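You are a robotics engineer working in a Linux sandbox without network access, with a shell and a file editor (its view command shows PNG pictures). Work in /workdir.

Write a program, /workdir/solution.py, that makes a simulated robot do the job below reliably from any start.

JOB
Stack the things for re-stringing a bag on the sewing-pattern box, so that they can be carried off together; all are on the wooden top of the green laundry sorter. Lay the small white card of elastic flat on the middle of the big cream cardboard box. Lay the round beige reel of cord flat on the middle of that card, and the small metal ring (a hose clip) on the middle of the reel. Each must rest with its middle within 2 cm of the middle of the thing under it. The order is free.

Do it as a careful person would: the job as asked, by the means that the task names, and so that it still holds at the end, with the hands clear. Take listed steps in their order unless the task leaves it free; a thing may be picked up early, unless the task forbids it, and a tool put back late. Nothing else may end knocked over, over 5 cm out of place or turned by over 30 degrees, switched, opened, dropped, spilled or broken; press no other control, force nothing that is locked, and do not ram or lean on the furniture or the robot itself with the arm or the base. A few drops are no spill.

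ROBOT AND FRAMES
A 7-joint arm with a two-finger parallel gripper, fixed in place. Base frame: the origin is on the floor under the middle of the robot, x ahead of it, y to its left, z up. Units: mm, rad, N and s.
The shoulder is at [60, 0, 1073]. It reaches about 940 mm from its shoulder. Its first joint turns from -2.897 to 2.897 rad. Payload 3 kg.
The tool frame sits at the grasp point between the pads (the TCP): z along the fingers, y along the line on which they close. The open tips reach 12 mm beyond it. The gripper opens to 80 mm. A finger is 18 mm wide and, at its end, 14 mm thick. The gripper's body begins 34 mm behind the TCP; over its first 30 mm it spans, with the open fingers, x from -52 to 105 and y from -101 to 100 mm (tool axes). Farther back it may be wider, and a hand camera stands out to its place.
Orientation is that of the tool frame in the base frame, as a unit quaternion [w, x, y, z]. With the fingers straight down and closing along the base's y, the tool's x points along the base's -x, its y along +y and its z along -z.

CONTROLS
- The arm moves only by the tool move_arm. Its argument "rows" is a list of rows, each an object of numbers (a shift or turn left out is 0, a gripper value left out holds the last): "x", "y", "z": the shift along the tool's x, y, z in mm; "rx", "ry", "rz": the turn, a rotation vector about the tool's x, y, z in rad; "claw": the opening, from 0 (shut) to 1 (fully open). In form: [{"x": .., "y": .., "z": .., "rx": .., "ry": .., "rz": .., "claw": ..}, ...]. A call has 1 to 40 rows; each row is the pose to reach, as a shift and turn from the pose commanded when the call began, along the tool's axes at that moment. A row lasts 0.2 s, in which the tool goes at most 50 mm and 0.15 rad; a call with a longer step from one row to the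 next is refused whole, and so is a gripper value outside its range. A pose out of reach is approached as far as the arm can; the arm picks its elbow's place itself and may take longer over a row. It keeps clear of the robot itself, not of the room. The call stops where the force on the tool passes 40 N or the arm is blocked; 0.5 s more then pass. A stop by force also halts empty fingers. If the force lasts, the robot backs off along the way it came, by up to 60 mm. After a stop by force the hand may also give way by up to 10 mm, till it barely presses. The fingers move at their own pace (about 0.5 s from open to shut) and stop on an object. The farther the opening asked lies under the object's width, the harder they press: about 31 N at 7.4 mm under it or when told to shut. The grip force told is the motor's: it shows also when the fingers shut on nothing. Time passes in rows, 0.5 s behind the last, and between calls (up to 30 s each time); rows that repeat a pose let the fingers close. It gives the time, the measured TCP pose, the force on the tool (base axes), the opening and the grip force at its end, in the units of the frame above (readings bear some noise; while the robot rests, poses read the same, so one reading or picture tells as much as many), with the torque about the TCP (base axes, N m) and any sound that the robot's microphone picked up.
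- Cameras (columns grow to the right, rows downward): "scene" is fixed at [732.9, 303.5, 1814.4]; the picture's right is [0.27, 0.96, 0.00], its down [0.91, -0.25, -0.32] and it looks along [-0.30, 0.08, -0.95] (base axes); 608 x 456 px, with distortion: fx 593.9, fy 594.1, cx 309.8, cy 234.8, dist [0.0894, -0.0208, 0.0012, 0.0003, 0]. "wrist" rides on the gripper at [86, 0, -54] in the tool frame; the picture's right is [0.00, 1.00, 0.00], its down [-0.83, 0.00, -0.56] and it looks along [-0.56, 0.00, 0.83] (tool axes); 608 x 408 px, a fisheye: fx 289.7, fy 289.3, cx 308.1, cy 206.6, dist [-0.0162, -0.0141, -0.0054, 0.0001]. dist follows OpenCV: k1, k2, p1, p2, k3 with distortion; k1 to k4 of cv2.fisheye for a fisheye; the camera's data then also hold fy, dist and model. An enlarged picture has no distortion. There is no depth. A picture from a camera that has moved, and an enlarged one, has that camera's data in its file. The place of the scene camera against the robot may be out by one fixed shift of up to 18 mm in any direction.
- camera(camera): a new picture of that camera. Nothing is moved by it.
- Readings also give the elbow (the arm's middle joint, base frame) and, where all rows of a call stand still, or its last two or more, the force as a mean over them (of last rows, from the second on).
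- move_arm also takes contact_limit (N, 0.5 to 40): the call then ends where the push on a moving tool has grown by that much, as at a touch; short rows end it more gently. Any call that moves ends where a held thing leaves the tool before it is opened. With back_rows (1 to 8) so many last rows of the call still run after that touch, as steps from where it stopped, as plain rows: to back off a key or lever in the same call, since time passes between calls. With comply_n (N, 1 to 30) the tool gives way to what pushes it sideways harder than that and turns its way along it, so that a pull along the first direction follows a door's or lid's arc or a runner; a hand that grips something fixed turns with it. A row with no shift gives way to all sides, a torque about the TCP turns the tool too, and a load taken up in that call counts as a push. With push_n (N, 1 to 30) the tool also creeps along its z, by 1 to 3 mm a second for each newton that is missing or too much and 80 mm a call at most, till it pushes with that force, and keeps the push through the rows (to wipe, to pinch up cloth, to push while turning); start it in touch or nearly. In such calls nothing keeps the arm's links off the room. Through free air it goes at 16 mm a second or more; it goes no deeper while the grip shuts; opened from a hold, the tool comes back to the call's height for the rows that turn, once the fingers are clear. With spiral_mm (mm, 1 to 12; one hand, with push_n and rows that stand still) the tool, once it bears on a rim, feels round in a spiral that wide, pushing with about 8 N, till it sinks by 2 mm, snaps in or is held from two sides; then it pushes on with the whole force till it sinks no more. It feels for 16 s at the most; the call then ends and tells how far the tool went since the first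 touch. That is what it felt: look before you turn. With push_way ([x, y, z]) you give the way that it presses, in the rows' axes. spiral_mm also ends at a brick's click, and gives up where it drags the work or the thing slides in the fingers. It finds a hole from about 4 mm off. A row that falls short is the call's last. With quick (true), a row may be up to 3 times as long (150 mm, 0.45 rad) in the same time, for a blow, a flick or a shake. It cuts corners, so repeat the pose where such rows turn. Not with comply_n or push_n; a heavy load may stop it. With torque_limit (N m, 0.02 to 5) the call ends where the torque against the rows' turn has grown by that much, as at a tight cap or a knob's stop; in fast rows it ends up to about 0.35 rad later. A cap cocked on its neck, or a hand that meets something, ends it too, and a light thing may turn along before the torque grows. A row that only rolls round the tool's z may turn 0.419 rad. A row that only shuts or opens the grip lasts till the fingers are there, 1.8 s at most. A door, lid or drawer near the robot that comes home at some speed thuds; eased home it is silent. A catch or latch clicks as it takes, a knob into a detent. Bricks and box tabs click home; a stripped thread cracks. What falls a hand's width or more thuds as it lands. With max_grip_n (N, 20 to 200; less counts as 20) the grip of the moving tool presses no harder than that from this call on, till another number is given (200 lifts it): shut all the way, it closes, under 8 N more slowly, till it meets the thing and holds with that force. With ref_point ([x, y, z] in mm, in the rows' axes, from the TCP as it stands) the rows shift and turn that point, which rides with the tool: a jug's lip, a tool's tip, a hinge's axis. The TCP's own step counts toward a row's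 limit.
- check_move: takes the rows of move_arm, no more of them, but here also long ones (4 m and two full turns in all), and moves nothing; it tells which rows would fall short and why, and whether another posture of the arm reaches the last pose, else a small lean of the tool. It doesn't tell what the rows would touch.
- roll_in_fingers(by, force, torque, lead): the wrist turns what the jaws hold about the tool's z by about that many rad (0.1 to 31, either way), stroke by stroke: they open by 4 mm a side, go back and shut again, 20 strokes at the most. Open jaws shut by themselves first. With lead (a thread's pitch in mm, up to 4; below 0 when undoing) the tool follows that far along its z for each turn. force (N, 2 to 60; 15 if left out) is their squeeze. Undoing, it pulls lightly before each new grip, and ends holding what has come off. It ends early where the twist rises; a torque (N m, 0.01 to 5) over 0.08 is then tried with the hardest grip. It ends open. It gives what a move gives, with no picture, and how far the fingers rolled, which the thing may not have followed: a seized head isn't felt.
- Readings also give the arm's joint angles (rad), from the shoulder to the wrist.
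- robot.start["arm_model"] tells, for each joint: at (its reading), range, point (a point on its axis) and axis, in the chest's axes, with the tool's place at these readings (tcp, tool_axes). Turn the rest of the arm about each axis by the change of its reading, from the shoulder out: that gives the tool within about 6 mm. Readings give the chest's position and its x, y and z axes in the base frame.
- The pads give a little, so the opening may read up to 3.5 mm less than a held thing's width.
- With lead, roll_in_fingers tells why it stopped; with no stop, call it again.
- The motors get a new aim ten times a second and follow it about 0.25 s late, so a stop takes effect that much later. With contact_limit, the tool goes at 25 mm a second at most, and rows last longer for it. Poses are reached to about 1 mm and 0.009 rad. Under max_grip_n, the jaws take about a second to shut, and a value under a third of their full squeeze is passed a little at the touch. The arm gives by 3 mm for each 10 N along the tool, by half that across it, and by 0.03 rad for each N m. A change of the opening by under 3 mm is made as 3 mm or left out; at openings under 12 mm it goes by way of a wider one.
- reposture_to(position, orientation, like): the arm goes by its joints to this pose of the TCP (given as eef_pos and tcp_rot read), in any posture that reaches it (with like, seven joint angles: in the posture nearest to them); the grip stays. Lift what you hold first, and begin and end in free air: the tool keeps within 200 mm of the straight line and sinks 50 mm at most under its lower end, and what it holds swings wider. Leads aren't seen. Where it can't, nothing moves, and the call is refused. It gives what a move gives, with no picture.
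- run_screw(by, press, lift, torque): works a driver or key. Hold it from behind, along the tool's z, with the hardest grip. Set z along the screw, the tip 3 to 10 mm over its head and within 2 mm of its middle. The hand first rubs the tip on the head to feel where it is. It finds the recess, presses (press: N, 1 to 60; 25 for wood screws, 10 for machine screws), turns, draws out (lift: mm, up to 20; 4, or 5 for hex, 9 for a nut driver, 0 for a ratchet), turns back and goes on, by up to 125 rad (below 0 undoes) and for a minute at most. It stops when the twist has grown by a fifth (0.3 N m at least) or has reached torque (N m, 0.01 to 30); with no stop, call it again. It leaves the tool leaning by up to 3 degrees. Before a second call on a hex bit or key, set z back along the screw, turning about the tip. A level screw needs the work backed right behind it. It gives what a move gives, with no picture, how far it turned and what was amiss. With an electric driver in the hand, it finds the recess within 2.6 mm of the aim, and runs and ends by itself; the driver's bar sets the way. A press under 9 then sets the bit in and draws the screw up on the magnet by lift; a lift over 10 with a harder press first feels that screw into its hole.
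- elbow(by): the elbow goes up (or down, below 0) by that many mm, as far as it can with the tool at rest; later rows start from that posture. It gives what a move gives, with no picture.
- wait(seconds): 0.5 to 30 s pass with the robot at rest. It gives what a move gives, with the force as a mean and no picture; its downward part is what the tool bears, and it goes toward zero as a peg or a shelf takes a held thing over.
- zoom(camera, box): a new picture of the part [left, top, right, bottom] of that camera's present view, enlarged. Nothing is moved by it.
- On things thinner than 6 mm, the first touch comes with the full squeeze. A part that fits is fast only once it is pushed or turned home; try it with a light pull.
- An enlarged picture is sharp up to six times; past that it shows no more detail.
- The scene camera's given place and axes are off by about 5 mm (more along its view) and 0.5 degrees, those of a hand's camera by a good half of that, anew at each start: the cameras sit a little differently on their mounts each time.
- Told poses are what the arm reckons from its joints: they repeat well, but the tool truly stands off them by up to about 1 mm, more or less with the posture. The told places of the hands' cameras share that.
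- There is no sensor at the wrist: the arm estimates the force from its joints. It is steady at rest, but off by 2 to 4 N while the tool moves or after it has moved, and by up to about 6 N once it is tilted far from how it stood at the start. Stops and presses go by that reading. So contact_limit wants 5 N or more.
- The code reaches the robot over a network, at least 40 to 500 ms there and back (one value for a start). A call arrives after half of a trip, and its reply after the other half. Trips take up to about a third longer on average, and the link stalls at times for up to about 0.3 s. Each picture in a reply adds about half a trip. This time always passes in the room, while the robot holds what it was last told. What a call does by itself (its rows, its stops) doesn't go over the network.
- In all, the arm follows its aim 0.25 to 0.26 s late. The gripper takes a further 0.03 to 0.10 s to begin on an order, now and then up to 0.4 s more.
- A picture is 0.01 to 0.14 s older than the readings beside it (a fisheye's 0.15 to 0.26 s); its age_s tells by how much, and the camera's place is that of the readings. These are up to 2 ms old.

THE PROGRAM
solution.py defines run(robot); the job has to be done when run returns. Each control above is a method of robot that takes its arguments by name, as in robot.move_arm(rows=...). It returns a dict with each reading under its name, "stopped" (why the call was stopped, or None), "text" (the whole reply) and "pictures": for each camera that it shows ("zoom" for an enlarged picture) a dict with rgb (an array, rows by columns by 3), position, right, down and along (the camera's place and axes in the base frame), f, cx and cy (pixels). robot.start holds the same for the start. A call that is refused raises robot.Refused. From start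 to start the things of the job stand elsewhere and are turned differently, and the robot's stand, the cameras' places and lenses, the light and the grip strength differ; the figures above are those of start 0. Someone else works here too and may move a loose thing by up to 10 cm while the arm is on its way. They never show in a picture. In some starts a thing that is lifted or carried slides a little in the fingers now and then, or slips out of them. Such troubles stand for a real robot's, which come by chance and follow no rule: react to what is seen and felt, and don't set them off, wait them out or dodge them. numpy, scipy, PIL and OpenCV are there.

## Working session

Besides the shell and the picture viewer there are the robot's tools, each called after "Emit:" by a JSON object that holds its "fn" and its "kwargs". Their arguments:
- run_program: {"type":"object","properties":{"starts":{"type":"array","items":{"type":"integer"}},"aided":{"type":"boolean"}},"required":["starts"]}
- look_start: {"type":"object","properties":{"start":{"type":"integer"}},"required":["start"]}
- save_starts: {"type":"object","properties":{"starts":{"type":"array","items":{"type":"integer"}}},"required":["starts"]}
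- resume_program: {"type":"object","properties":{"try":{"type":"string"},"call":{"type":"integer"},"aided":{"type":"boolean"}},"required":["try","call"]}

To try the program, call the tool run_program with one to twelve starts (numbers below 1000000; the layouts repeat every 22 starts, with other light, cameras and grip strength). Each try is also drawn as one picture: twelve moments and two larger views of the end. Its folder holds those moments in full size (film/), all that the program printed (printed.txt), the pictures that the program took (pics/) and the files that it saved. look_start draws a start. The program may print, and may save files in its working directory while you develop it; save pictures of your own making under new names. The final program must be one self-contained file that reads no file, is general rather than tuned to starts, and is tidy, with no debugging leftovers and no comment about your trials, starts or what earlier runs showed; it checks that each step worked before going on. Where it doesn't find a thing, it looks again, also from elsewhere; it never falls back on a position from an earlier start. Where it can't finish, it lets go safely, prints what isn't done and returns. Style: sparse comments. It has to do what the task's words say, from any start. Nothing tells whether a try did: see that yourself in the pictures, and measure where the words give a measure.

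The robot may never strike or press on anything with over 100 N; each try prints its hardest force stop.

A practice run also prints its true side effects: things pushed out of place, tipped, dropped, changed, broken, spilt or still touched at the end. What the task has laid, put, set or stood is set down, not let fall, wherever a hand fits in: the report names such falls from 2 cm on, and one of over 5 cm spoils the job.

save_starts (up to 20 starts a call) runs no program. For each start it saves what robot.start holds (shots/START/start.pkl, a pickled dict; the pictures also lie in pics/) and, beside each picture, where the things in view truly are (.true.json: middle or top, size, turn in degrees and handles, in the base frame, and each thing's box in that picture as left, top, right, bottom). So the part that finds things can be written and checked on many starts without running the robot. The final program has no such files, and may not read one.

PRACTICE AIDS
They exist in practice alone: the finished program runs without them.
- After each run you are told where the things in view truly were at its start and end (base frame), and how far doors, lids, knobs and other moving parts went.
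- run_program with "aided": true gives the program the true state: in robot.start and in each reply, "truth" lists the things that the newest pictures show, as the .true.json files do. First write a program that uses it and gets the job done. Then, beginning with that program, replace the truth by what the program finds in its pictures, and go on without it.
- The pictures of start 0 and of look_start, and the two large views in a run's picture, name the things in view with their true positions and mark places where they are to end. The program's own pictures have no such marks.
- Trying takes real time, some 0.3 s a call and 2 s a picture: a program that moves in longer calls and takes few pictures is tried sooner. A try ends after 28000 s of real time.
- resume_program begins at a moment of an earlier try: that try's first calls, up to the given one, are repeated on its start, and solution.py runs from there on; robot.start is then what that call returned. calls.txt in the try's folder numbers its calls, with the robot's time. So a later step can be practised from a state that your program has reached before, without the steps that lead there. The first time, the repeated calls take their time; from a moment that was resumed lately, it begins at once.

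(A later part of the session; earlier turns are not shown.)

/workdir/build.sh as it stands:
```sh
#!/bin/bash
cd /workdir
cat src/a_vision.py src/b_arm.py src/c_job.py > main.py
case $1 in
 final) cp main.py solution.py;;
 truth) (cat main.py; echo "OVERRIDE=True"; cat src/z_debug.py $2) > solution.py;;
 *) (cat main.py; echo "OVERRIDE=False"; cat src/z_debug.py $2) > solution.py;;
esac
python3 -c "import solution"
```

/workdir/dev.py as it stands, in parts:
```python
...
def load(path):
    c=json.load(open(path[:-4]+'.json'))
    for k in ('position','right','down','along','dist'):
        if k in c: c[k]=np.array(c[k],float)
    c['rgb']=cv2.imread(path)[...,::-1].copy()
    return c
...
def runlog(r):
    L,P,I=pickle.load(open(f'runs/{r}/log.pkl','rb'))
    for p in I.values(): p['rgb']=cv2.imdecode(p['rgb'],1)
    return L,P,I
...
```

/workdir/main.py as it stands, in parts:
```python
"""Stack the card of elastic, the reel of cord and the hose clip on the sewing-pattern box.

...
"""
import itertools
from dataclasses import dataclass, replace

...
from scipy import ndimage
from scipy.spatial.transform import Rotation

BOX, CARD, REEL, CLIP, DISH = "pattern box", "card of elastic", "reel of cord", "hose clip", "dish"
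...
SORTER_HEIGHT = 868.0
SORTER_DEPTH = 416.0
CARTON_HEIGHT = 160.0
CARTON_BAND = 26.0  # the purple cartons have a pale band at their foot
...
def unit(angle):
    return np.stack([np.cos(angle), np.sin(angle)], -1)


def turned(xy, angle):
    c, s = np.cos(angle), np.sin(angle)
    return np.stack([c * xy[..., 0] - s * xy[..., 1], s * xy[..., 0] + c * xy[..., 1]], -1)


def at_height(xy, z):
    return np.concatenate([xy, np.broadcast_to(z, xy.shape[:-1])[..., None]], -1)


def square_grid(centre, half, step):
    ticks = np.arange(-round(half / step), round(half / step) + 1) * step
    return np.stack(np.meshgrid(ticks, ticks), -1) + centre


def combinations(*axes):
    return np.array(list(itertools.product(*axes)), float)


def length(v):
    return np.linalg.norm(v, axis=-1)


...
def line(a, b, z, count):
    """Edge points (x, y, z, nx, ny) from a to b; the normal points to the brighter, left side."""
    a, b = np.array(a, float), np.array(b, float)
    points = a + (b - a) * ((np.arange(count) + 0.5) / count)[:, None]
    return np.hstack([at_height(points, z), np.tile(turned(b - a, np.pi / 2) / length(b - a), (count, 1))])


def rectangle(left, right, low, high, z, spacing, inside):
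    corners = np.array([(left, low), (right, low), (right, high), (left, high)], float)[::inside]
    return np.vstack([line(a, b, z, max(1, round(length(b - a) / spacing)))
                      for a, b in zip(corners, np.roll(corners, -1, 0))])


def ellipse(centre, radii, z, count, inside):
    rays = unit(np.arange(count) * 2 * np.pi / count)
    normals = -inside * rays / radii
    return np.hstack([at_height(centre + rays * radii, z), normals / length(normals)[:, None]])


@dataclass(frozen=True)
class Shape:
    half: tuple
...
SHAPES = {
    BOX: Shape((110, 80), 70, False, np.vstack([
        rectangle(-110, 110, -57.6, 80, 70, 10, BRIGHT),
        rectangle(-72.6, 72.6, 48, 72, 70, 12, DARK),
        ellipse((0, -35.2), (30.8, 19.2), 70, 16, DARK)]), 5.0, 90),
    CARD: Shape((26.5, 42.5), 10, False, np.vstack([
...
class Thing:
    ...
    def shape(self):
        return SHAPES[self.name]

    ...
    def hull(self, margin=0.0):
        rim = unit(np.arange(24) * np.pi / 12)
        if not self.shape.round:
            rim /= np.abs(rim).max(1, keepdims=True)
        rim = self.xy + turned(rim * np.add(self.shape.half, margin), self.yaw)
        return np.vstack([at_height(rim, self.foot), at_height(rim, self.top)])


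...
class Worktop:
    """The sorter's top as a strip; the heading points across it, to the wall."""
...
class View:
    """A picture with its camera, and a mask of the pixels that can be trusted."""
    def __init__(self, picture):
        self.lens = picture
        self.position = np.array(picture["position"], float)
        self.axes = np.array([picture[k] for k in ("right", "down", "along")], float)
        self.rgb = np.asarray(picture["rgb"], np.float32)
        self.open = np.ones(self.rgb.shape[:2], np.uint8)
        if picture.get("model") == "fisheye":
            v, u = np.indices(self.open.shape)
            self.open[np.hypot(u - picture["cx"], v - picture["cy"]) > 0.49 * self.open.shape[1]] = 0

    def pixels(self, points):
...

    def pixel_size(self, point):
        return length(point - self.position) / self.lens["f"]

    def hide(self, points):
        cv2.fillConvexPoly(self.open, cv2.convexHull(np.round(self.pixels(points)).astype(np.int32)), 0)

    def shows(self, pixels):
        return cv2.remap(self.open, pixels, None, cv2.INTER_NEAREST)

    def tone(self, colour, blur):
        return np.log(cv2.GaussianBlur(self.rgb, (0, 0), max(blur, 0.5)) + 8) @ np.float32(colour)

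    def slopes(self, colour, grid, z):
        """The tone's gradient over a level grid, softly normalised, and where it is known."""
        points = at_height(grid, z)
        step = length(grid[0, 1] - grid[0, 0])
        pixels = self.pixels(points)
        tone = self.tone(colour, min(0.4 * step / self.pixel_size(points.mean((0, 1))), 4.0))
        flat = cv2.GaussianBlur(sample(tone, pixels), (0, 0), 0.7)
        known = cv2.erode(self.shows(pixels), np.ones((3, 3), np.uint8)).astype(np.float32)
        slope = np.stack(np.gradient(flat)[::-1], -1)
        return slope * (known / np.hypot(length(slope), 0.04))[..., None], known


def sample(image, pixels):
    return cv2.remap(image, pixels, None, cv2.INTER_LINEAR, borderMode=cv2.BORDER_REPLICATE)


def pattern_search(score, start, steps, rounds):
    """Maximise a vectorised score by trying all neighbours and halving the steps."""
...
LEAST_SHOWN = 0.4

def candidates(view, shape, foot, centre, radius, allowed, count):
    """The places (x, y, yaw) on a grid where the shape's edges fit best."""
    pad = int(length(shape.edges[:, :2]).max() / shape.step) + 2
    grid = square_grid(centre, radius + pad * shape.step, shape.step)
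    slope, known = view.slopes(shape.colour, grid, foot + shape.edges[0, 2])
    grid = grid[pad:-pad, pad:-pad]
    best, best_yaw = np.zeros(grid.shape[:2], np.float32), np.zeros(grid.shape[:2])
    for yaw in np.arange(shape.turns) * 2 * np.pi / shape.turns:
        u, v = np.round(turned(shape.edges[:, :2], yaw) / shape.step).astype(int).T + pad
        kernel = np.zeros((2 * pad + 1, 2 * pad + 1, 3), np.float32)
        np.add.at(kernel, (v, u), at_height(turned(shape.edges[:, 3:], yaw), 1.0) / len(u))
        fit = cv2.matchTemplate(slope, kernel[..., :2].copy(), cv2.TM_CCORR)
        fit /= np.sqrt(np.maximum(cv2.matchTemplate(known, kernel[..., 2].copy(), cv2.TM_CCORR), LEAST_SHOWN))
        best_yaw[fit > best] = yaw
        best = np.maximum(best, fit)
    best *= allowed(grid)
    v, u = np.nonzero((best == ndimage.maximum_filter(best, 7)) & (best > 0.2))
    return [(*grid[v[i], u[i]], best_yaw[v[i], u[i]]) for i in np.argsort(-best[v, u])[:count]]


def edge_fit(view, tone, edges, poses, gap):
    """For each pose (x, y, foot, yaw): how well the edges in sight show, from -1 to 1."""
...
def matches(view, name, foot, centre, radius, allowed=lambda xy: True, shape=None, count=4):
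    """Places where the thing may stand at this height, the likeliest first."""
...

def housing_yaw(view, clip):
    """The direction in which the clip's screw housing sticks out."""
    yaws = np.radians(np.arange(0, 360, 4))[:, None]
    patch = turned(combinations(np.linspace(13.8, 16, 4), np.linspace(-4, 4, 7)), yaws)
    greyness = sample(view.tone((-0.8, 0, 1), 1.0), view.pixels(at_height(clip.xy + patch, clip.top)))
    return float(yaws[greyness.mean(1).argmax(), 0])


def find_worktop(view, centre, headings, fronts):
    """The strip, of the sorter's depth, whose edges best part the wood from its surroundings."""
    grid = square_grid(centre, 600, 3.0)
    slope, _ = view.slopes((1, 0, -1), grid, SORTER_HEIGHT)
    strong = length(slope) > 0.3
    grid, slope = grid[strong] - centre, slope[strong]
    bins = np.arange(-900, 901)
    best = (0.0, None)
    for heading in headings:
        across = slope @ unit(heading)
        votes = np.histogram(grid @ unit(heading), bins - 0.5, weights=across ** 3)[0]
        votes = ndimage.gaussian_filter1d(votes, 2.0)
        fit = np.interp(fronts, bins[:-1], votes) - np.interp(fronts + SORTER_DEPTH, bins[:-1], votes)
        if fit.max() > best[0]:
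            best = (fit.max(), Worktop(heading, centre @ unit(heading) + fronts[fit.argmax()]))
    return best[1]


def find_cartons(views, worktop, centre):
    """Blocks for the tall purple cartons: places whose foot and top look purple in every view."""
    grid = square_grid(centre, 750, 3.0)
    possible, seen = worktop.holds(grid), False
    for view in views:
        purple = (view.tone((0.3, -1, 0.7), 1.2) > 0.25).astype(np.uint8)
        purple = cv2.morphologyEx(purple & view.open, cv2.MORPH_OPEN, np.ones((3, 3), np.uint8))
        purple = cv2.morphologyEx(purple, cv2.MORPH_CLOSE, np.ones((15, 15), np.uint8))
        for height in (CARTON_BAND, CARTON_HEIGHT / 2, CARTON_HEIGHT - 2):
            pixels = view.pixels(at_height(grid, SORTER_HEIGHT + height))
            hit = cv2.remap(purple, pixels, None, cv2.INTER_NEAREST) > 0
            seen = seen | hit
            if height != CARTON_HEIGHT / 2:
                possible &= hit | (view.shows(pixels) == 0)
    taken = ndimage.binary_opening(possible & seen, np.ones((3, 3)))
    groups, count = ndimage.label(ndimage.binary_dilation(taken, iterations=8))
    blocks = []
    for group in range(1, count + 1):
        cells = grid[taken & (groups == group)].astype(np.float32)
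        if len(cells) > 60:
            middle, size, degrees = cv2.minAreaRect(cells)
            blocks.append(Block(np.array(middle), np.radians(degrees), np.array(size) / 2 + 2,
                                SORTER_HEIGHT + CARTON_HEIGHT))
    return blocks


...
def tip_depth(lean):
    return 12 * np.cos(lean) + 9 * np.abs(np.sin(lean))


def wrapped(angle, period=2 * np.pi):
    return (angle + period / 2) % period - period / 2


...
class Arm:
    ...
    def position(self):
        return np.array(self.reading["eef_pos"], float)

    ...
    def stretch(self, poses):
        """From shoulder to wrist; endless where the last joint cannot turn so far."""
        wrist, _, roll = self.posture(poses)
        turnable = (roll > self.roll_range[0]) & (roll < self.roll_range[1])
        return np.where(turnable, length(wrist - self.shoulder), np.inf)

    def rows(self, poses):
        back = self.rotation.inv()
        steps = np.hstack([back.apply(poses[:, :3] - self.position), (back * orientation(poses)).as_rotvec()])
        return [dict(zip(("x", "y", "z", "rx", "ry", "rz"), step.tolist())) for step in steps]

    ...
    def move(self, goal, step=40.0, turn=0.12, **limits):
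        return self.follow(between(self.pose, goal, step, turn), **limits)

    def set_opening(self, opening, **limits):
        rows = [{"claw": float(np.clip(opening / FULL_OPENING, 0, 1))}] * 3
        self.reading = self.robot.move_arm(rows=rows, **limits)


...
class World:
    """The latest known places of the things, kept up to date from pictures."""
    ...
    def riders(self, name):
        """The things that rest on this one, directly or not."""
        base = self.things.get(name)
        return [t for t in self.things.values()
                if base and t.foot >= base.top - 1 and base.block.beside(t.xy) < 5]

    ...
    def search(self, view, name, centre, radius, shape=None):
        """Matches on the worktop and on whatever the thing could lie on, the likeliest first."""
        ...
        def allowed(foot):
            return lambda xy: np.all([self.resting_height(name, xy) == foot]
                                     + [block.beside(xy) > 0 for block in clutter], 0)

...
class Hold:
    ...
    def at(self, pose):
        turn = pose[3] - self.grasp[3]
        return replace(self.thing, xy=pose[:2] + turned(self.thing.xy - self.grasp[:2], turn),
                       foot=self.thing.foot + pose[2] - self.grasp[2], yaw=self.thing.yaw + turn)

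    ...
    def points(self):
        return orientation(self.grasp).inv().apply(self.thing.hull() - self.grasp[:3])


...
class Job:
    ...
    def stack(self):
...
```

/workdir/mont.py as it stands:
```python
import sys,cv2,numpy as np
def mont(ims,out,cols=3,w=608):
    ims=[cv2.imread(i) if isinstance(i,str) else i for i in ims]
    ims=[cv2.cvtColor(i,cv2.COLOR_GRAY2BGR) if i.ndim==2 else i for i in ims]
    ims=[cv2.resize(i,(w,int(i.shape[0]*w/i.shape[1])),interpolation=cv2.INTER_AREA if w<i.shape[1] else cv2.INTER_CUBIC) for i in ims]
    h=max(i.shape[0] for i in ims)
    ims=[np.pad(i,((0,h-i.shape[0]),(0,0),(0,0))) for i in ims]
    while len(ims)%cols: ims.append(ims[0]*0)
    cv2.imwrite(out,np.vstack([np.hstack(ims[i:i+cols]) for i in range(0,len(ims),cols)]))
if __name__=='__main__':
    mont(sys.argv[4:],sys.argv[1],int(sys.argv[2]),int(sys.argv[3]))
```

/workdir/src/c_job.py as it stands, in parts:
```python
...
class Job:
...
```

View /workdir/pics/a.png

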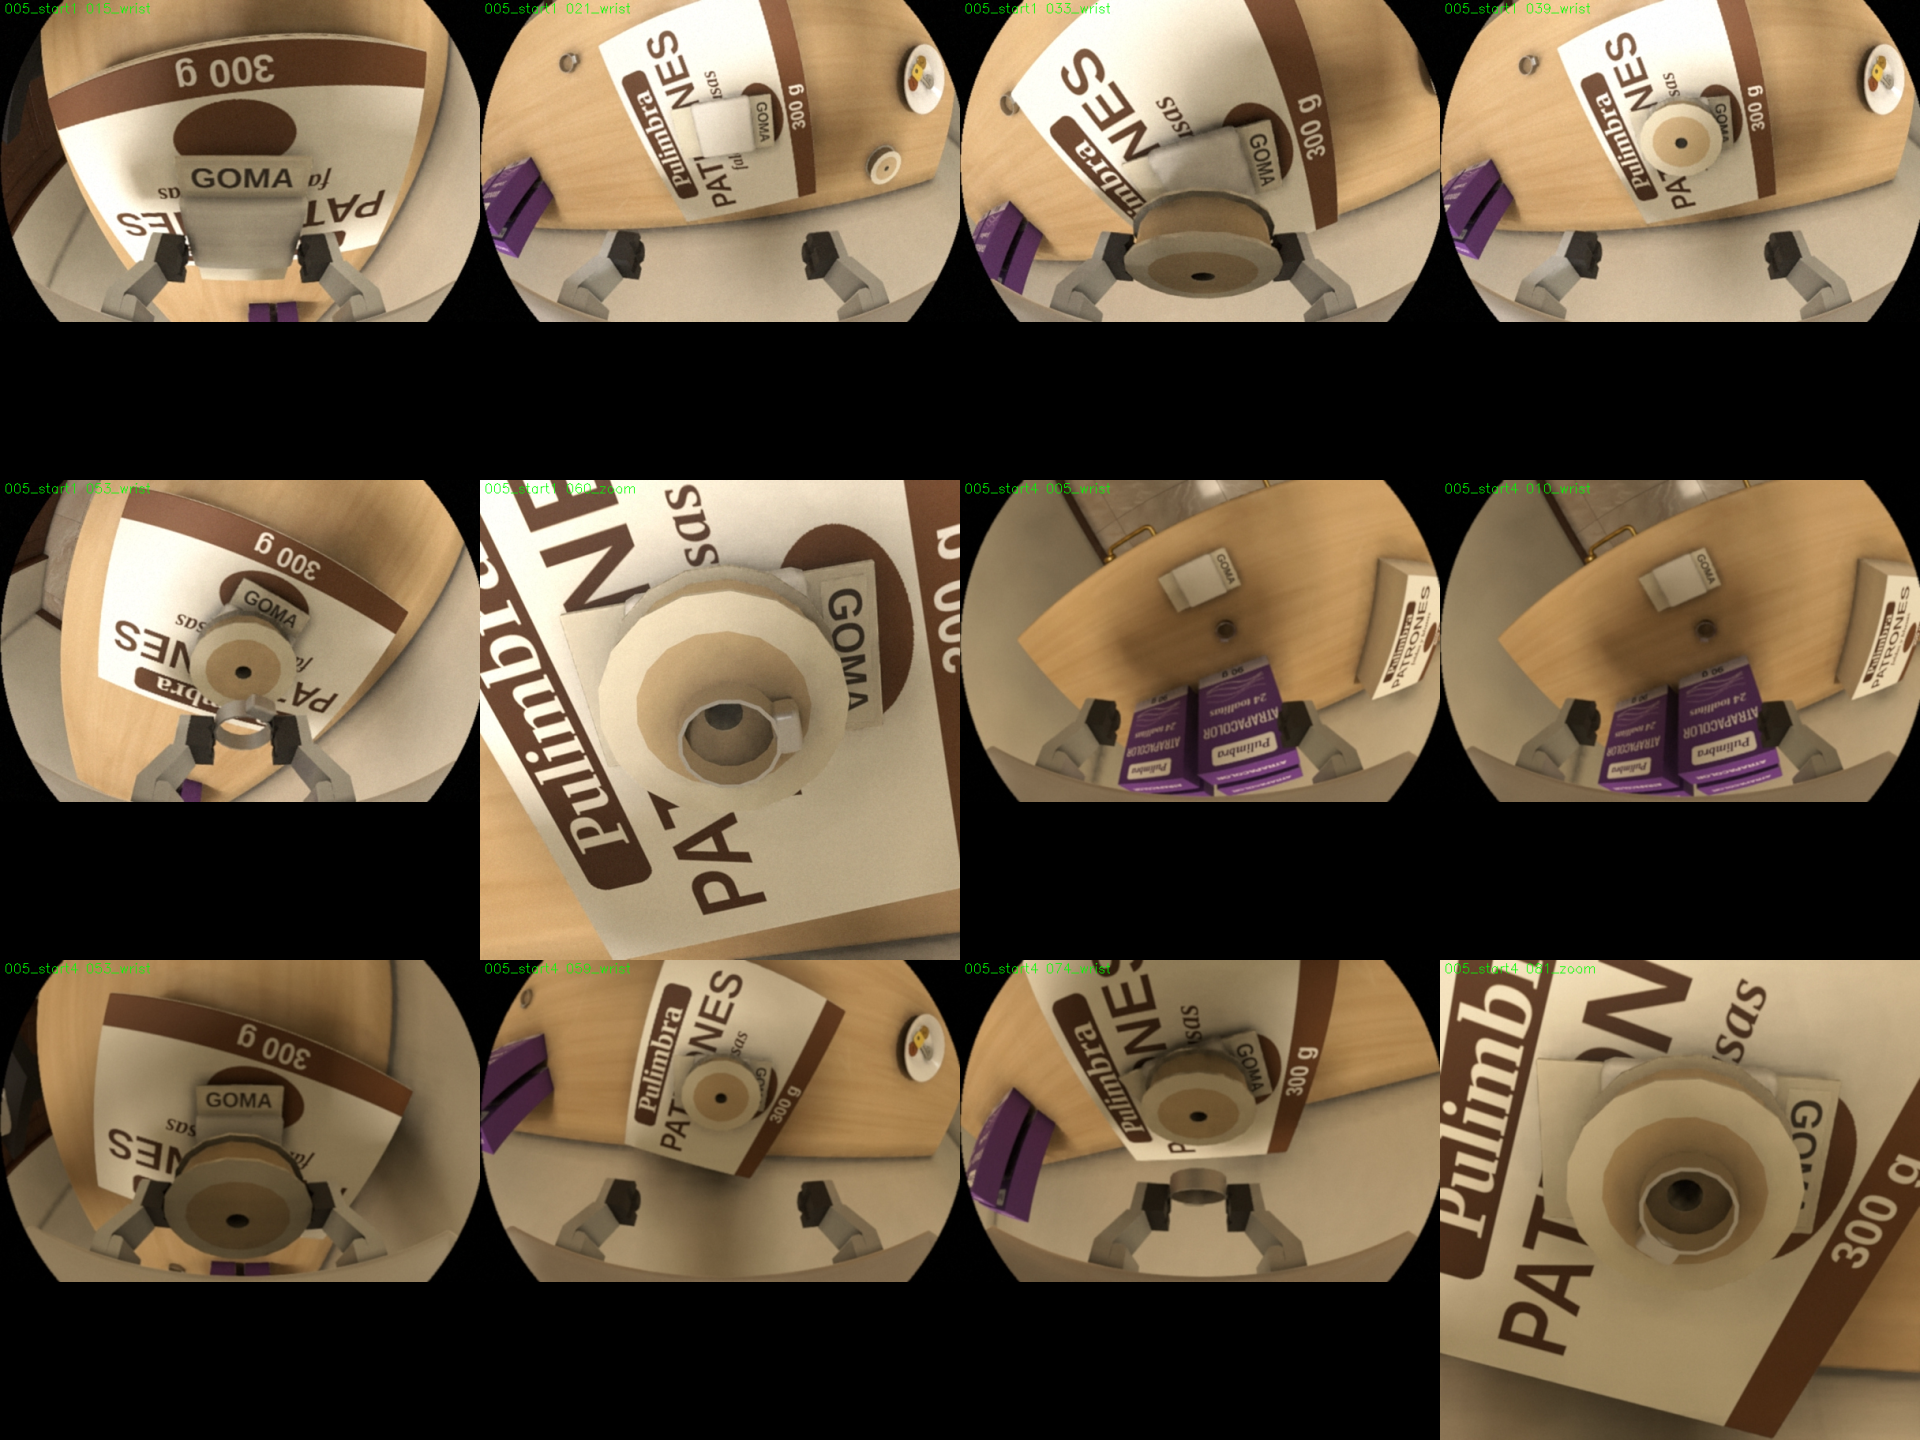

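```bash
cd /workdir; cat > t2.py <<'E'
from dev import *
from main import *
from scipy.optimize import minimize
import sys
res=pickle.load(open('cal.pkl','rb')) if os.path.exists('cal.pkl') else {}
ims=[]
for r in sys.argv[1:]:
    L,P,I=runlog(r)
    fin=P[-1]['truth']['pattern box']
    V=[]
    for p in P:
        if 'wrist' not in p['file'] or p['truth']['pattern box']['centre']!=fin['centre']: continue
        rec=[l for l in L if l['file']==p['file']]
        if not rec: continue
        v=View(I[p['file']]);v.open=np.unpackbits(rec[0]['open']).reshape(v.open.shape)
        R=Rotation.from_quat(np.roll(p['reading']['tcp_rot'],-1))
        if length(v.position[:2]-fin['centre'][:2])<280: V.append((v,R,v.position.copy(),v.axes.copy()))
    def setc(v,R,p0,a0,x):
        v.position=p0+R.apply(x[:3]);v.axes=Rotation.from_rotvec(R.apply(x[3:6])/150).apply(a0)
    x=np.zeros(9)
    if r in res: x=res[r]
    else:
      for gap in (6,3,1.5):
        tones=[v.tone((0,0,1),gap) for v,*_ in V]
        def f(x):
            s=0
            for q,t in zip(V,tones):
                setc(*q,x)
                s+=edge_fit(q[0],t*.3,SHAPES[BOX].edges,np.array([[fin['centre'][0]+x[6],fin['centre'][1]+x[7],868,np.radians(fin['yaw'])+x[8]/100]]),gap)[0]
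            return -s/len(V)+.003*(x[6:]**2).sum()
        o=minimize(f,x,method='BFGS',options=dict(eps=.1,maxiter=40));x=o.x
      print(r,len(V),round(o.fun,2))
    print(r,'t',x[:3].round(1),'rot deg',np.degrees(x[3:6]/150).round(2),x[6:].round(1));res[r]=x
    p=[p for p in P if 'wrist' in p['file']][0];v=View(I[p['file']]);R=Rotation.from_quat(np.roll(p['reading']['tcp_rot'],-1))
    print('  told',R.inv().apply(v.position-p['reading']['eef_pos']).round(1))
    setc(v,R,v.position.copy(),v.axes.copy(),x)
    S=6;im=cv2.resize((255*(v.rgb[...,::-1]/255)**.6).astype('u1'),None,fx=S,fy=S,interpolation=cv2.INTER_CUBIC)
    for side in (-1,1):
        c=combinations([-9,9],[40*side,49*side],[-5,12]);px=((v.pixels(R.apply(c)+p['reading']['eef_pos'])+.5)*S-.5).round().astype(int)
        for i in range(8):
            for j in range(i):
                if (c[i]!=c[j]).sum()==1: cv2.line(im,tuple(map(int,px[i])),tuple(map(int,px[j])),(0,255,0),1)
        u,w=px.mean(0).astype(int)
        if len(ims)<4: ims.append(im[w-240:w+240,u-240:u+240].copy())
pickle.dump(res,open('cal.pkl','wb'))
mont(ims,'pics/a.png',4,440)
E
time python3 t2.py 005_start1 005_start4 005_start7 005_start9
```

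```text
005_start1 11 -0.61
005_start1 t [-0.9 -0.5  3.2] rot deg [-0.16  0.33 -0.23] [ 0.4 -0.3 -0.1]
  told [ 85.9  -1.1 -53.8]
005_start4 7 -0.66
005_start4 t [ 0.9  1.4 -3.3] rot deg [-0.28 -0.35 -0.46] [ 0.2 -0.8 -0. ]
  told [ 85.8  -1.1 -53.5]
005_start7 7 -0.64
005_start7 t [ 0.1  0.3 -1.2] rot deg [-0.39 -0.43 -0.29] [ 0.1 -0.8 -0.1]
  told [ 87.   -0.8 -53.6]
005_start9 12 -0.73
005_start9 t [-0.2  0.2 -0.1] rot deg [-0.06 -0.17 -0.03] [-0.1  0.2  0.3]
  told [ 85.9  -0.7 -53.6]
real	0m41.922s
user	0m41.779s
sys	0m0.284s
```

View /workdir/pics/a.png

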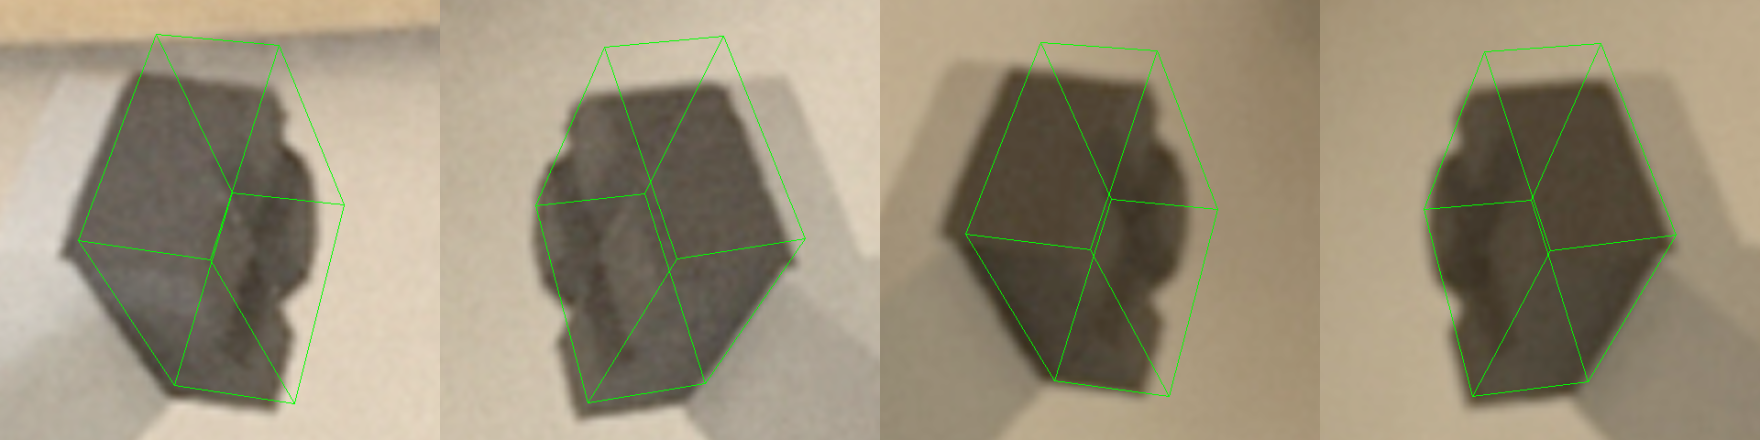

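```bash
cd /workdir; cat > src/x_wall.py <<'E'

def _run(robot):
    j=Job(robot); a=j.arm
    a.set_opening(20)
    h=np.pi/4
    for lean in (0,.5):
      for r in (780,800,810,820,860,880,890,900,910):
        p=np.array([60+r*np.cos(h),r*np.sin(h),885,h,lean])
        s=a.stretch(p[None])[0]
        if 685<s<735: print('reach',lean,r,round(s),robot.check_move(rows=a.rows(p[None]))['text'][:100])
    for z in (1060,):
        a.move(np.array([*(740*unit(h)),1120,h,1.2]))
        a.move(np.array([*(815*unit(h)),z,h,1.2]))
        a.move(np.array([*(885*unit(h)),z,h,1.2]),2,contact_limit=6)
        print('tip at',a.position[:2]@unit(h)+12*np.sin(1.2)+9*np.cos(1.2),a.reading['ft_force'])
        print(a.reading['stopped'][:140]);print(a.reading['stopped'][140:])
        a.move(np.array([*(740*unit(h)),1120,h,1.2]))
    a.move(np.array([380,380,1050,h,0]))
    for lean in (0,.52,-.52,-.78):
        hh=h if lean>=0 else h+np.pi
        a.move(np.array([370,400,1020,hh,lean]))
        a.move(np.array([370,400,895,hh,lean]))
        a.move(np.array([370,400,868+tip_depth(lean)-6,hh,lean]),1,contact_limit=6)
        print('lean',lean,'tip z',a.position[2]-tip_depth(lean),a.reading['ft_force'],a.reading['moment'])
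        a.move(np.array([370,400,1020,hh,lean]))
E
./build.sh dev src/x_wall.py
```

```text
(no output)
```

Emit:
{"fn": "run_program", "kwargs": {"starts": [1], "aided": true}}

```text
start 1: the program ran to its end; ended at 59 s after 31 calls; force stops 0; side effects: none; picture: runs/006_start1/film.png
truly, at the start (base frame, mm): elastic card middle [681.0, 44.0, 873.0], turned 45.0 degrees; pattern box middle [559.0, 346.0, 903.0], turned -128.0 degrees; cord reel middle [481.0, 604.0, 878.0], turned -98.0 degrees; large hose clip middle [616.0, 145.0, 872.0], turned 134.0 degrees; sorter middle drawer middle [619.0, 194.0, 751.0], slid to 0.0 (shut 0.0, open 257.0)
truly, at the end (base frame, mm): elastic card middle [681.0, 44.0, 873.0], turned 45.0 degrees; pattern box middle [559.0, 346.0, 903.0], turned -128.0 degrees; cord reel middle [481.0, 604.0, 878.0], turned -98.0 degrees; large hose clip middle [616.0, 145.0, 872.0], turned 134.0 degrees; coin middle [321.0, 523.0, 877.0], turned 75.0 degrees; coin middle [359.0, 534.0, 877.0], turned 155.0 degrees; door key middle [337.0, 540.0, 880.0], turned 105.0 degrees; trinket dish middle [337.0, 539.0, 880.0], turned 75.0 degrees; coin middle [326.0, 559.0, 879.0], turned 114.0 degrees; sorter left drawer middle [354.0, 459.0, 751.0], slid to 0.0 (shut 0.0, open 257.0); sorter middle drawer middle [619.0, 194.0, 751.0], slid to 0.0 (shut 0.0, open 257.0)
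truly, parts that move: sorter middle drawer slides from 0 (shut) to 257 (open) mm: 0 at the start, 0 to 0 on the way, 0 at the end; sorter left drawer slides from 0 (shut) to 257 (open) mm: 0 at the start, 0 to 0 on the way, 0 at the end
reach 0 780 692 every row is in reach
reach 0 800 712 every row is in reach
reach 0 810 722 every row is in reach
reach 0 820 732 would fall short: row 1 (row 1: the arm is stretched; short by 14.0 mm and 0.017 rad; no clear postu
reach 0.5 860 685 every row is in reach
reach 0.5 880 705 every row is in reach
reach 0.5 890 715 every row is in reach
reach 0.5 900 725 would fall short: row 1 (row 1: the arm is stretched; short by 7.0 mm and 0.0 rad; no clear posture 
tip at 849.7509294375653 [-0.4, -2.0, 1.5]
stopped in row 12: the force on the tool changed by as much as was asked; the commanded pose now lies on the row's line, as far along as the
lean 0 tip z 868.5 [-2.4, -0.1, 1.0] [-0.07, -0.15, 0.15]
lean 0.52 tip z 868.4142486032745 [0.2, -0.7, 1.3] [-0.14, 0.06, 0.25]
lean -0.52 tip z 868.2142486032745 [-1.4, -0.8, 2.9] [-0.08, -0.1, 0.05]
lean -0.78 tip z 868.239522771049 [-1.3, -1.6, 3.1] [0.02, -0.05, -0.04]
```

```bash
cd /workdir; python3 - <<'E'
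s=open('src/a_vision.py').read()
s=s.replace("from scipy.spatial","from scipy.optimize import least_squares\nfrom scipy.spatial").replace("import itertools\n","import copy\nimport itertools\n")
s=s.replace('''    def pixel_size(self''','''    def remounted(self, shift, turn=(0, 0, 0)):
        view = copy.copy(self)
        view.position, view.axes = self.position + shift, Rotation.from_rotvec(turn).apply(self.axes)
        return view

    def pixel_size(self''')
s+='''

# The outline of a black finger pad as the wrist camera sees it: tool x, y from the pad's face, z.
PAD_OUTLINE = np.array([(8.8, 2.0, 9.7), (8.8, 9.0, 9.7), (8.8, 9.0, -5.5), (-8.8, 9.0, -5.5), (-8.8, 2.0, -5.5)])


def mounting_error(view, tcp, tool, opening, box):
    """The wrist camera's shift and turn on its mount (tool axes), from the finger pads and the box's lid."""
    share = np.linspace(0.15, 0.85, 8)[:, None]
    pads, pad_ways = [], []
    for side in (-1, 1):
        corners = ((PAD_OUTLINE + (0, opening / 2, 0)) * (1, side, 1))[::side]
        for a, b in zip(corners, corners[1:]):
            pads.append(a + share * (b - a))
            pad_ways.append(np.tile((b - a) / length(b - a), (len(share), 1)))
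    pads, pad_ways = tool.apply(np.vstack(pads)) + tcp, tool.apply(np.vstack(pad_ways))
    edges = box.shape.edges
    ways = np.vstack([pad_ways, at_height(turned(edges[:, 3:5], box.yaw - np.pi / 2), 0.0)])
    spread = np.array([3, 3, 3, 0.006, 0.006, 0.006, 10, 10, 0.05])

    def project(x, ahead=0.0):
        lid = at_height(box.xy + x[6:8] + turned(edges[:, :2], box.yaw + x[8]), box.top)
        return view.remounted(*tool.apply(x[:6].reshape(2, 3))).pixels(np.vstack([pads, lid]) + ahead * ways)

    x, tone = np.zeros(9), view.tone((0, 0.5, 0.5), 0.7)
    for reach in (14, 6, 3):
        normals = turned(project(x, 1.0) - project(x), -np.pi / 2)
        normals /= length(normals)[:, None]
        scans = (project(x)[:, None] + normals[:, None] * np.linspace(-reach, reach, 41)[:, None]).astype(np.float32)
        rise = ndimage.gaussian_filter1d(sample(tone, scans), 14 / reach, axis=1, order=1) * 20 / reach
        found = scans[np.arange(len(scans)), rise.argmax(1)]
        clear = (rise.max(1) > 0.05) & ((np.arange(len(scans)) < len(pads)) | view.shows(scans).all(1))

        def misfit(y):
            return np.r_[((project(y * spread) - found) * normals).sum(1)[clear], 0.5 * y]

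        fit = least_squares(misfit, x / spread, loss="cauchy", f_scale=reach / 4,
                            jac=lambda y: np.array([misfit(y + d) - misfit(y) for d in 0.02 * np.eye(9)]).T / 0.02)
        x = fit.x * spread
    plausible = np.abs(fit.x).max() < 5 and np.median(np.abs(fit.fun)) < 0.8
    return x[:6].reshape(2, 3) if plausible else None
'''
open('src/a_vision.py','w').write(s)
E
./build.sh dev
cat > t3.py <<'E'
from dev import *
import main
from main import *
import sys
res=pickle.load(open('cal.pkl','rb'))
np.set_printoptions(precision=2,suppress=True,linewidth=200)
for r in res:
    L,P,I=runlog(r);x=res[r]
    print(r,'ref',x[:3],np.degrees(x[3:6]/150));n=0
    for p in P:
        t=p['truth']['pattern box']
        rec=[l for l in L if l['file']==p['file']]
        if 'wrist' not in p['file'] or p['hold'] or not rec or p['reading']['eef_pos'][2]<1050 or length(np.subtract(p['reading']['eef_pos'],t['centre'])[:2])>200: continue
        v=View(I[p['file']]);v.open=np.unpackbits(rec[0]['open']).reshape(v.open.shape)
        R=Rotation.from_quat(np.roll(p['reading']['tcp_rot'],-1))
        b=matches(v,BOX,868,np.array(t['centre'][:2]),30)[0]
        m=mounting_error(v,np.array(p['reading']['eef_pos']),R,p['reading']['opening'],b)
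        if m is None: print('  none');continue
        v2=v.remounted(*R.apply(m));b2=matches(v2,BOX,868,np.array(t['centre'][:2]),30)[0]
        g=square_grid(b.xy,500,2.);sl,_=v2.slopes((1,0,-1),g,868);a=(sl@unit(np.pi/4))**3
        h=np.histogram(g@unit(np.pi/4),np.arange(300,1100)-.5,weights=a)[0];h=ndimage.gaussian_filter1d(h,1.5)
        print('   ',p['file'],m[0],np.degrees(m[1]),round(b.score,2),round(b2.score,2),b2.xy-t['centre'][:2],h.argmax()+300,h.argmin()+300)
        n+=1
        if n>2: break
E
python3 t3.py
```

```text
005_start1 ref [-0.85 -0.51  3.16] [-0.16  0.33 -0.23]
    003_wrist [0.91 1.4  4.15] [ 0.22 -0.25 -0.02] 0.87 0.94 [ 0.52 -0.27] 818 848
    021_wrist [0.74 1.51 4.21] [ 0.17 -0.25 -0.08] 0.78 0.88 [0.3  0.12] 821 848
    039_wrist [1.32 1.42 4.2 ] [ 0.16 -0.28 -0.  ] 0.77 0.87 [0.37 0.42] 824 848
005_start4 ref [ 0.89  1.42 -3.29] [-0.28 -0.35 -0.46]
    003_wrist [-0.12  4.09 -3.  ] [ 0.41 -0.19 -0.03] 0.92 0.98 [ 1.26 -0.66] 817 896
    041_wrist [ 0.8   3.04 -3.41] [ 0.06 -0.19 -0.52] 0.87 0.92 [-0.39 -1.35] 815 895
    059_wrist [-0.37  5.11 -3.12] [ 0.59 -0.12  0.38] 0.79 0.88 [ 0.66 -0.24] 732 896
005_start7 ref [ 0.07  0.3  -1.22] [-0.39 -0.43 -0.29]
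    003_wrist [ 0.69  3.92 -4.72] [ 0.11  0.22 -0.25] 0.72 0.97 [-2.62 -0.9 ] 906 943
    005_wrist [ 1.11  4.36 -4.32] [ 0.22 -0.27 -0.15] 0.85 0.96 [-1.28  0.13] 538 754
    010_wrist [ 1.14  4.48 -4.25] [ 0.22 -0.47 -0.09] 0.84 0.96 [-1.05  0.5 ] 538 755
005_start9 ref [-0.19  0.2  -0.14] [-0.06 -0.17 -0.03]
    003_wrist [-0.15  1.65 -0.76] [ 0.34  0.21 -0.14] 0.98 0.98 [-0.75 -1.1 ] 484 893
    031_wrist [-0.27  1.55 -0.44] [ 0.21  0.16 -0.25] 0.92 0.92 [-1.15 -0.81] 483 893
    033_wrist [ 0.1   2.09 -0.13] [ 0.37 -0.05  0.05] 0.82 0.83 [-0.13 -0.39] 722 895
```

```bash
cd /workdir; python3 - <<'E'
s=open('src/a_vision.py').read()
a=s.index('@dataclass(frozen=True)\nclass Shape');b=s.index('@dataclass\nclass Block')
s=s[:a]+'''# Tones, as weights of the logarithms of red, green and blue.
BLUE, RED = (0.0, 0.0, 1.0), (1.0, 0.0, 0.0)
WHITENESS = (-1.0, -1.5, 2.5)
PALENESS = (-0.7, 0.0, 1.7)
WOODINESS = (1.0, 0.0, -1.0)
PURPLENESS = (0.3, -1.0, 0.7)
BRIGHT, DARK = 1, -1


@dataclass(frozen=True)
class Mark:
    """Edges that show in one tone; unsigned ones may be brighter on either side."""
    edges: np.ndarray
    tone: tuple = BLUE
    signed: bool = True


@dataclass(frozen=True)
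class Shape:
    half: tuple
    height: float
    round: bool
    marks: list
    step: float  # of the grid on which it is searched for
    turns: int = 1
    enough: float = 0.55


CARD_END = np.vstack([line((25, 26), (25, 42), 5.6, 5), line((25, 42.5), (-25, 42.5), 5.6, 14),
                      line((-25, 42), (-25, 26), 5.6, 5)])
SHAPES = {
    BOX: Shape((110, 80), 70, False, [
        Mark(np.vstack([rectangle(-110, 110, -57.6, 80, 70, 10, BRIGHT),
                        rectangle(-72.6, 72.6, 48, 72, 70, 10, DARK),
                        ellipse((0, -35.2), (30.8, 19.2), 70, 32, DARK)]))], 5.0, 90),
    CARD: Shape((26.5, 42.5), 10, False, [
        Mark(rectangle(-26, 26, -24.5, 24.5, 7.5, 5, BRIGHT), WHITENESS),
        Mark(np.vstack([CARD_END, CARD_END * (-1, -1, 1, -1, -1)]), signed=False)], 2.0, 30),
    REEL: Shape((32, 32), 20, True, [
        Mark(np.vstack([ellipse((0, 0), (22.2, 22.2), 20, 48, DARK),
                        ellipse((0, 0), (4.8, 4.8), 20, 16, DARK)]), PALENESS),
        Mark(ellipse((0, 0), (31.7, 31.7), 20, 36, BRIGHT), PALENESS, signed=False)], 1.5),
    CLIP: Shape((13.2, 13.2), 9, True, [
        Mark(np.vstack([ellipse((0, 0), (13.1, 13.1), 9, 48, BRIGHT),
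                        ellipse((0, 0), (11.7, 11.7), 9, 48, DARK)]), PALENESS)], 0.6),
    DISH: Shape((55, 55), 24, True, [Mark(ellipse((0, 0), (54.5, 54.5), 24, 60, BRIGHT))], 3.0),
}
# From afar the clip's thin rim is lost, and it shows as a dark spot.
CLIP_SPOT = replace(SHAPES[CLIP], marks=[Mark(ellipse((0, 0), (12.5, 12.5), 5, 32, DARK), RED)], step=2.0)


'''+s[b:]
a=s.index('def candidates');b=s.index('def housing_yaw')
s=s[:a]+'''def doubled(vectors):
    """Vectors with their angles doubled, so that opposite ones become equal."""
    x, y = vectors[..., 0], vectors[..., 1]
    return np.stack([x * x - y * y, 2 * x * y], -1)


def candidates(view, shape, foot, centre, radius, allowed, count):
    """The poses (x, y, foot, yaw) on a grid where the shape's edges fit best."""
    edges = np.vstack([mark.edges for mark in shape.marks])
    pad = int(length(edges[:, :2]).max() / shape.step) + 2
    grid = square_grid(centre, radius + pad * shape.step, shape.step)
    fields = []
    for mark in shape.marks:
        slope, known = view.slopes(mark.tone, grid, foot + mark.edges[0, 2])
        fields.append(slope if mark.signed else doubled(slope))
    grid = grid[pad:-pad, pad:-pad]

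    def correlate(field, points, values):
        kernel = np.zeros((2 * pad + 1, 2 * pad + 1) + field.shape[2:], np.float32)
        u, v = np.round(points / shape.step).astype(int).T + pad
        np.add.at(kernel, (v, u), values / len(edges))
        return cv2.matchTemplate(field, kernel, cv2.TM_CCORR)

    best, best_yaw = np.zeros(grid.shape[:2], np.float32), np.zeros(grid.shape[:2])
    for yaw in shape.yaws:
        fit = 0
        for mark, field in zip(shape.marks, fields):
            normals = turned(mark.edges[:, 3:], yaw)
            fit += correlate(field, turned(mark.edges, yaw), normals if mark.signed else doubled(normals))
        fit /= np.sqrt(np.maximum(correlate(known, turned(edges, yaw), 1.0), LEAST_SHOWN))
        best_yaw[fit > best] = yaw
        best = np.maximum(best, fit)
    best *= allowed(grid)
    v, u = np.nonzero((best == ndimage.maximum_filter(best, 7)) & (best > 0.15))
    return [(*grid[v[i], u[i]], foot, best_yaw[v[i], u[i]]) for i in np.argsort(-best[v, u])[:count]]


def edge_fit(view, shape, poses, gap, blur):
    """For each pose (x, y, foot, yaw): how well the edges in sight show, from -1 to 1."""
    fits, shown = [], []
    for mark in shape.marks:
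        xy = poses[:, None, :2] + turned(mark.edges, poses[:, 3:])
        z = poses[:, 2:3] + mark.edges[:, 2]
        ahead, left, behind, right = [
            view.pixels(at_height(xy + gap * turned(mark.edges[:, 3:], poses[:, 3:] + k * np.pi / 2), z))
            for k in range(4)]
        tone = view.tone(mark.tone, blur)
        across = sample(tone, ahead) - sample(tone, behind)
        along = sample(tone, left) - sample(tone, right)
        rise = across if mark.signed else np.abs(across) - np.abs(along)
        shown.append(view.shows(ahead) & view.shows(behind))
        fits.append(shown[-1] * rise / np.sqrt(across ** 2 + 4 * along ** 2 + 0.1 ** 2))
    return np.hstack(fits).mean(1) / np.maximum(np.hstack(shown).mean(1), LEAST_SHOWN)


def refined(view, name, pose, shape):
    pixel = view.pixel_size(np.add(pose[:3], (0, 0, shape.height)))
    for gap in (shape.step, min(shape.step, max(1.5 * pixel, 1.3))):
        steps = np.array([1, 1, 0, (not shape.round) / max(shape.half)]) * gap / 2
        pose, score = pattern_search(lambda p: edge_fit(view, shape, p, gap, 0.5 * gap / pixel), pose, steps, 8)
    return Thing(name, pose[:2], pose[2], pose[3], score)


def matches(view, name, foot, centre, radius, allowed=lambda xy: True, shape=None, count=5):
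    """Places where the thing may stand at this height, the likeliest first."""
    shape = shape or SHAPES[name]
    found = [refined(view, name, pose, shape)
             for pose in candidates(view, shape, foot, centre, radius, allowed, count)]
    return sorted(found, key=lambda thing: -thing.score)


'''+s[b:]
s=s.replace("    turns: int = 1\n","    yaws: tuple = (0.0,)\n").replace("5.0, 90)","5.0, np.radians(range(0, 360, 4)))").replace("2.0, 30)","2.0, np.radians(range(0, 180, 5)))")
s=s.replace('''    def tone(self, colour, blur):
        return np.log(cv2.GaussianBlur(self.rgb, (0, 0), max(blur, 0.5)) + 8) @ np.float32(colour)
''','''    def tone(self, weights, blur):
        blur = round(float(np.clip(blur, 0.5, 5)) * 4) / 4
        if (weights, blur) not in self.tones:
            self.tones[weights, blur] = np.log(cv2.GaussianBlur(self.rgb, (0, 0), blur) + 8) @ np.float32(weights)
        return self.tones[weights, blur]
''').replace("        self.open = np.ones","        self.tones = {}\n        self.open = np.ones")
s=s.replace("def slopes(self, colour,","def slopes(self, weights,").replace("self.tone(colour, min(0.4 * step / self.pixel_size(points.mean((0, 1))), 4.0))","self.tone(weights, 0.4 * step / self.pixel_size(points.mean((0, 1))))")
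s=s.replace("edges = box.shape.edges","edges = box.shape.marks[0].edges").replace("(0.3, -1, 0.7)","PURPLENESS").replace("SORTER_DEPTH = 416.0","SORTER_DEPTH = 411.0\nWALL_GAP = 3.0")
a=s.index('def find_worktop');b=s.index('    bins = np.arange(-900')
s=s[:a]+'''def find_worktop(views, centre, headings, fronts):
    """The strip, of the sorter's depth, whose edges best part the wood from its surroundings."""
    grid = square_grid(centre, 600, 3.0)
    slope = np.array([view.slopes(WOODINESS, grid, SORTER_HEIGHT)[0] for view in views])
    strong = length(slope) > 0.3
    grid, slope = np.broadcast_to(grid - centre, slope.shape)[strong], slope[strong]
'''+s[b:]
a=s.index('        for height in (CARTON_BAND');b=s.index('    taken = ndimage')
s=s[:a]+'''        purple = cv2.dilate(purple, np.ones((3, 3), np.uint8))
        for height in (CARTON_HEIGHT - 2, CARTON_BAND):
            pixels = view.pixels(at_height(grid, SORTER_HEIGHT + height))
            hit = cv2.remap(purple, pixels, None, cv2.INTER_NEAREST) > 0
            possible &= hit | (view.shows(pixels) == 0)
        seen = seen | hit
'''+s[b:]
open('src/a_vision.py','w').write(s)
E
./build.sh dev
cat > t4.py <<'E'
from dev import *
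import main
from main import *
import sys
np.set_printoptions(precision=2,suppress=True,linewidth=220)
N={BOX:'pattern box',CARD:'elastic card',REEL:'cord reel',CLIP:'large hose clip'}
def tt(T,n):
    t=T[N[n]];return Thing(n,np.array(t['centre'][:2]),t['foot_top_z'][0],np.radians(t['yaw']))
def cases(runs):
  for r in runs:
    L,P,I=runlog(r);m=None
    for p in P:
        rec=[l for l in L if l['file']==p['file']]
        if not rec: continue
        v=View(I[p['file']]);v.open=np.unpackbits(rec[0]['open'])[:v.open.size].reshape(v.open.shape)
        R=Rotation.from_quat(np.roll(p['reading']['tcp_rot'],-1));T=p['truth']
        if p['cam']=='wrist':
            if m is None: m=mounting_error(v,np.array(p['reading']['eef_pos']),R,p['reading']['opening'],matches(v,BOX,868,tt(T,BOX).xy,30)[0])
            v=v.remounted(*R.apply(m))
        W=World();W.worktop=Worktop(**rec[0]['worktop']);W.things.update({n:tt(T,n) for n in N})
        for n in N:
            t=W.things[n]
            if p['hold'] and p['hold']['name']==n or T[N[n]]['tilt']>3: continue
            if ('zoom' in p['file'])!=(n==CLIP): continue
            if p['cam']=='wrist' and length(t.xy-p['reading']['eef_pos'][:2])>130: continue
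            if n==CLIP and not v.shows(v.pixels(at_height(t.xy,t.top)[None,None])).all(): continue
            u=copy.copy(v);u.open=v.open.copy()
            for q in W.riders(n):
                if not(p['hold'] and p['hold']['name']==q.name): u.hide(q.hull(2))
            kind=('table' if t.foot<870 else 'stack')+('+hold' if p['hold'] else '')+('+cover' if n==CARD and [q for q in W.riders(n) if q.foot<t.top+2] else '')
            yield r,p['file'],n,kind,u,W,t
def evaluate(C,n,shape,label=''):
    out={}
    for r,f,nn,kind,u,W,t in C:
        if nn!=n: continue
        m=W.search(u,n,t.xy,130 if n!=CLIP else 40,shape)
        ok=lambda q: length(q.xy-t.xy)<(6 if u.position[2]<1500 else 30) and (shape.round or abs(wrapped(q.yaw-t.yaw,np.pi))<.2)
        g=[q for q in m if ok(q)];b=[q.score for q in m if not ok(q)]
        loc=refined(u,n,(*t.xy,t.foot,t.yaw),shape)
        out.setdefault(kind,[]).append((g[0].score if g else 0,max(b+[0]),loc.score,length(loc.xy-t.xy),r,f))
    for k,v in out.items():
        a=np.array([x[:4] for x in v]);w=(a[:,0]-a[:,1]).argmin()
        print(label,n[:4],k,len(a),'true',np.sort(a[:,0])[:3],np.median(a[:,0]).round(2),'local',np.sort(a[:,2])[:2],'false',-np.sort(-a[:,1])[:2],'err',a[:,3].max().round(1),'worst',v[w][4:],a[w,:2])
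if __name__=='__main__':
    C=list(cases(sys.argv[1:]))
    for n in N: evaluate(C,n,SHAPES[n])
E
time python3 t4.py 005_start1 005_start4 005_start7 005_start9
```

```text
 patt table 10 true [0.95 0.95 0.95] 0.98 local [0.95 0.95] false [0.73 0.73] err 2.7 worst ('005_start9', '031_wrist') [0.98 0.73]
 patt table+hold 6 true [0.94 0.95 0.97] 0.97 local [0.94 0.95] false [0.7  0.56] err 1.8 worst ('005_start4', '053_wrist') [0.98 0.7 ]
 card table 16 true [0.8  0.8  0.81] 0.84 local [0.8 0.8] false [0.56 0.54] err 2.7 worst ('005_start7', '010_wrist') [0.8  0.54]
 card stack 2 true [0.53 0.64] 0.58 local [0.55 0.64] false [0.56 0.47] err 1.2 worst ('005_start9', '031_wrist') [0.53 0.56]
 card stack+hold 2 true [0.57 0.74] 0.65 local [0.57 0.74] false [0.72 0.58] err 2.1 worst ('005_start1', '033_wrist') [0.57 0.72]
 card stack+cover 4 true [0. 0. 0.] 0.0 local [0.52 0.54] false [0.55 0.53] err 2.8 worst ('005_start4', '059_wrist') [0.   0.55]
 card stack+hold+cover 2 true [0. 0.] 0.0 local [0.55 0.72] false [0.61 0.51] err 1.6 worst ('005_start4', '074_wrist') [0.   0.61]
 card table+hold 1 true [0.] 0.0 local [0.38] false [0.69] err 1.1 worst ('005_start7', '039_wrist') [0.   0.69]
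 card table+cover 1 true [0.75] 0.75 local [0.75] false [0.48] err 2.7 worst ('005_start7', '045_wrist') [0.75 0.48]
 reel table 10 true [0.92 0.92 0.92] 0.93 local [0.93 0.93] false [0.39 0.32] err 3.3 worst ('005_start7', '031_wrist') [0.93 0.39]
 reel stack 5 true [0.7  0.73 0.82] 0.82 local [0.69 0.75] false [0.36 0.36] err 2.1 worst ('005_start1', '059_wrist') [0.7  0.36]
 reel stack+hold 2 true [0.85 0.86] 0.85 local [0.86 0.87] false [0.36 0.33] err 1.1 worst ('005_start1', '053_wrist') [0.85 0.36]
 hose table 12 true [0.88 0.9  0.9 ] 0.91 local [-0.04  0.01] false [0.29 0.25] err 2.2 worst ('005_start7', '048_zoom') [0.91 0.29]
 hose stack 2 true [0.79 0.9 ] 0.85 local [0.81 0.9 ] false [0.21 0.19] err 1.4 worst ('005_start1', '060_zoom') [0.79 0.21]
real	0m24.394s
user	0m23.618s
sys	0m0.948s
```

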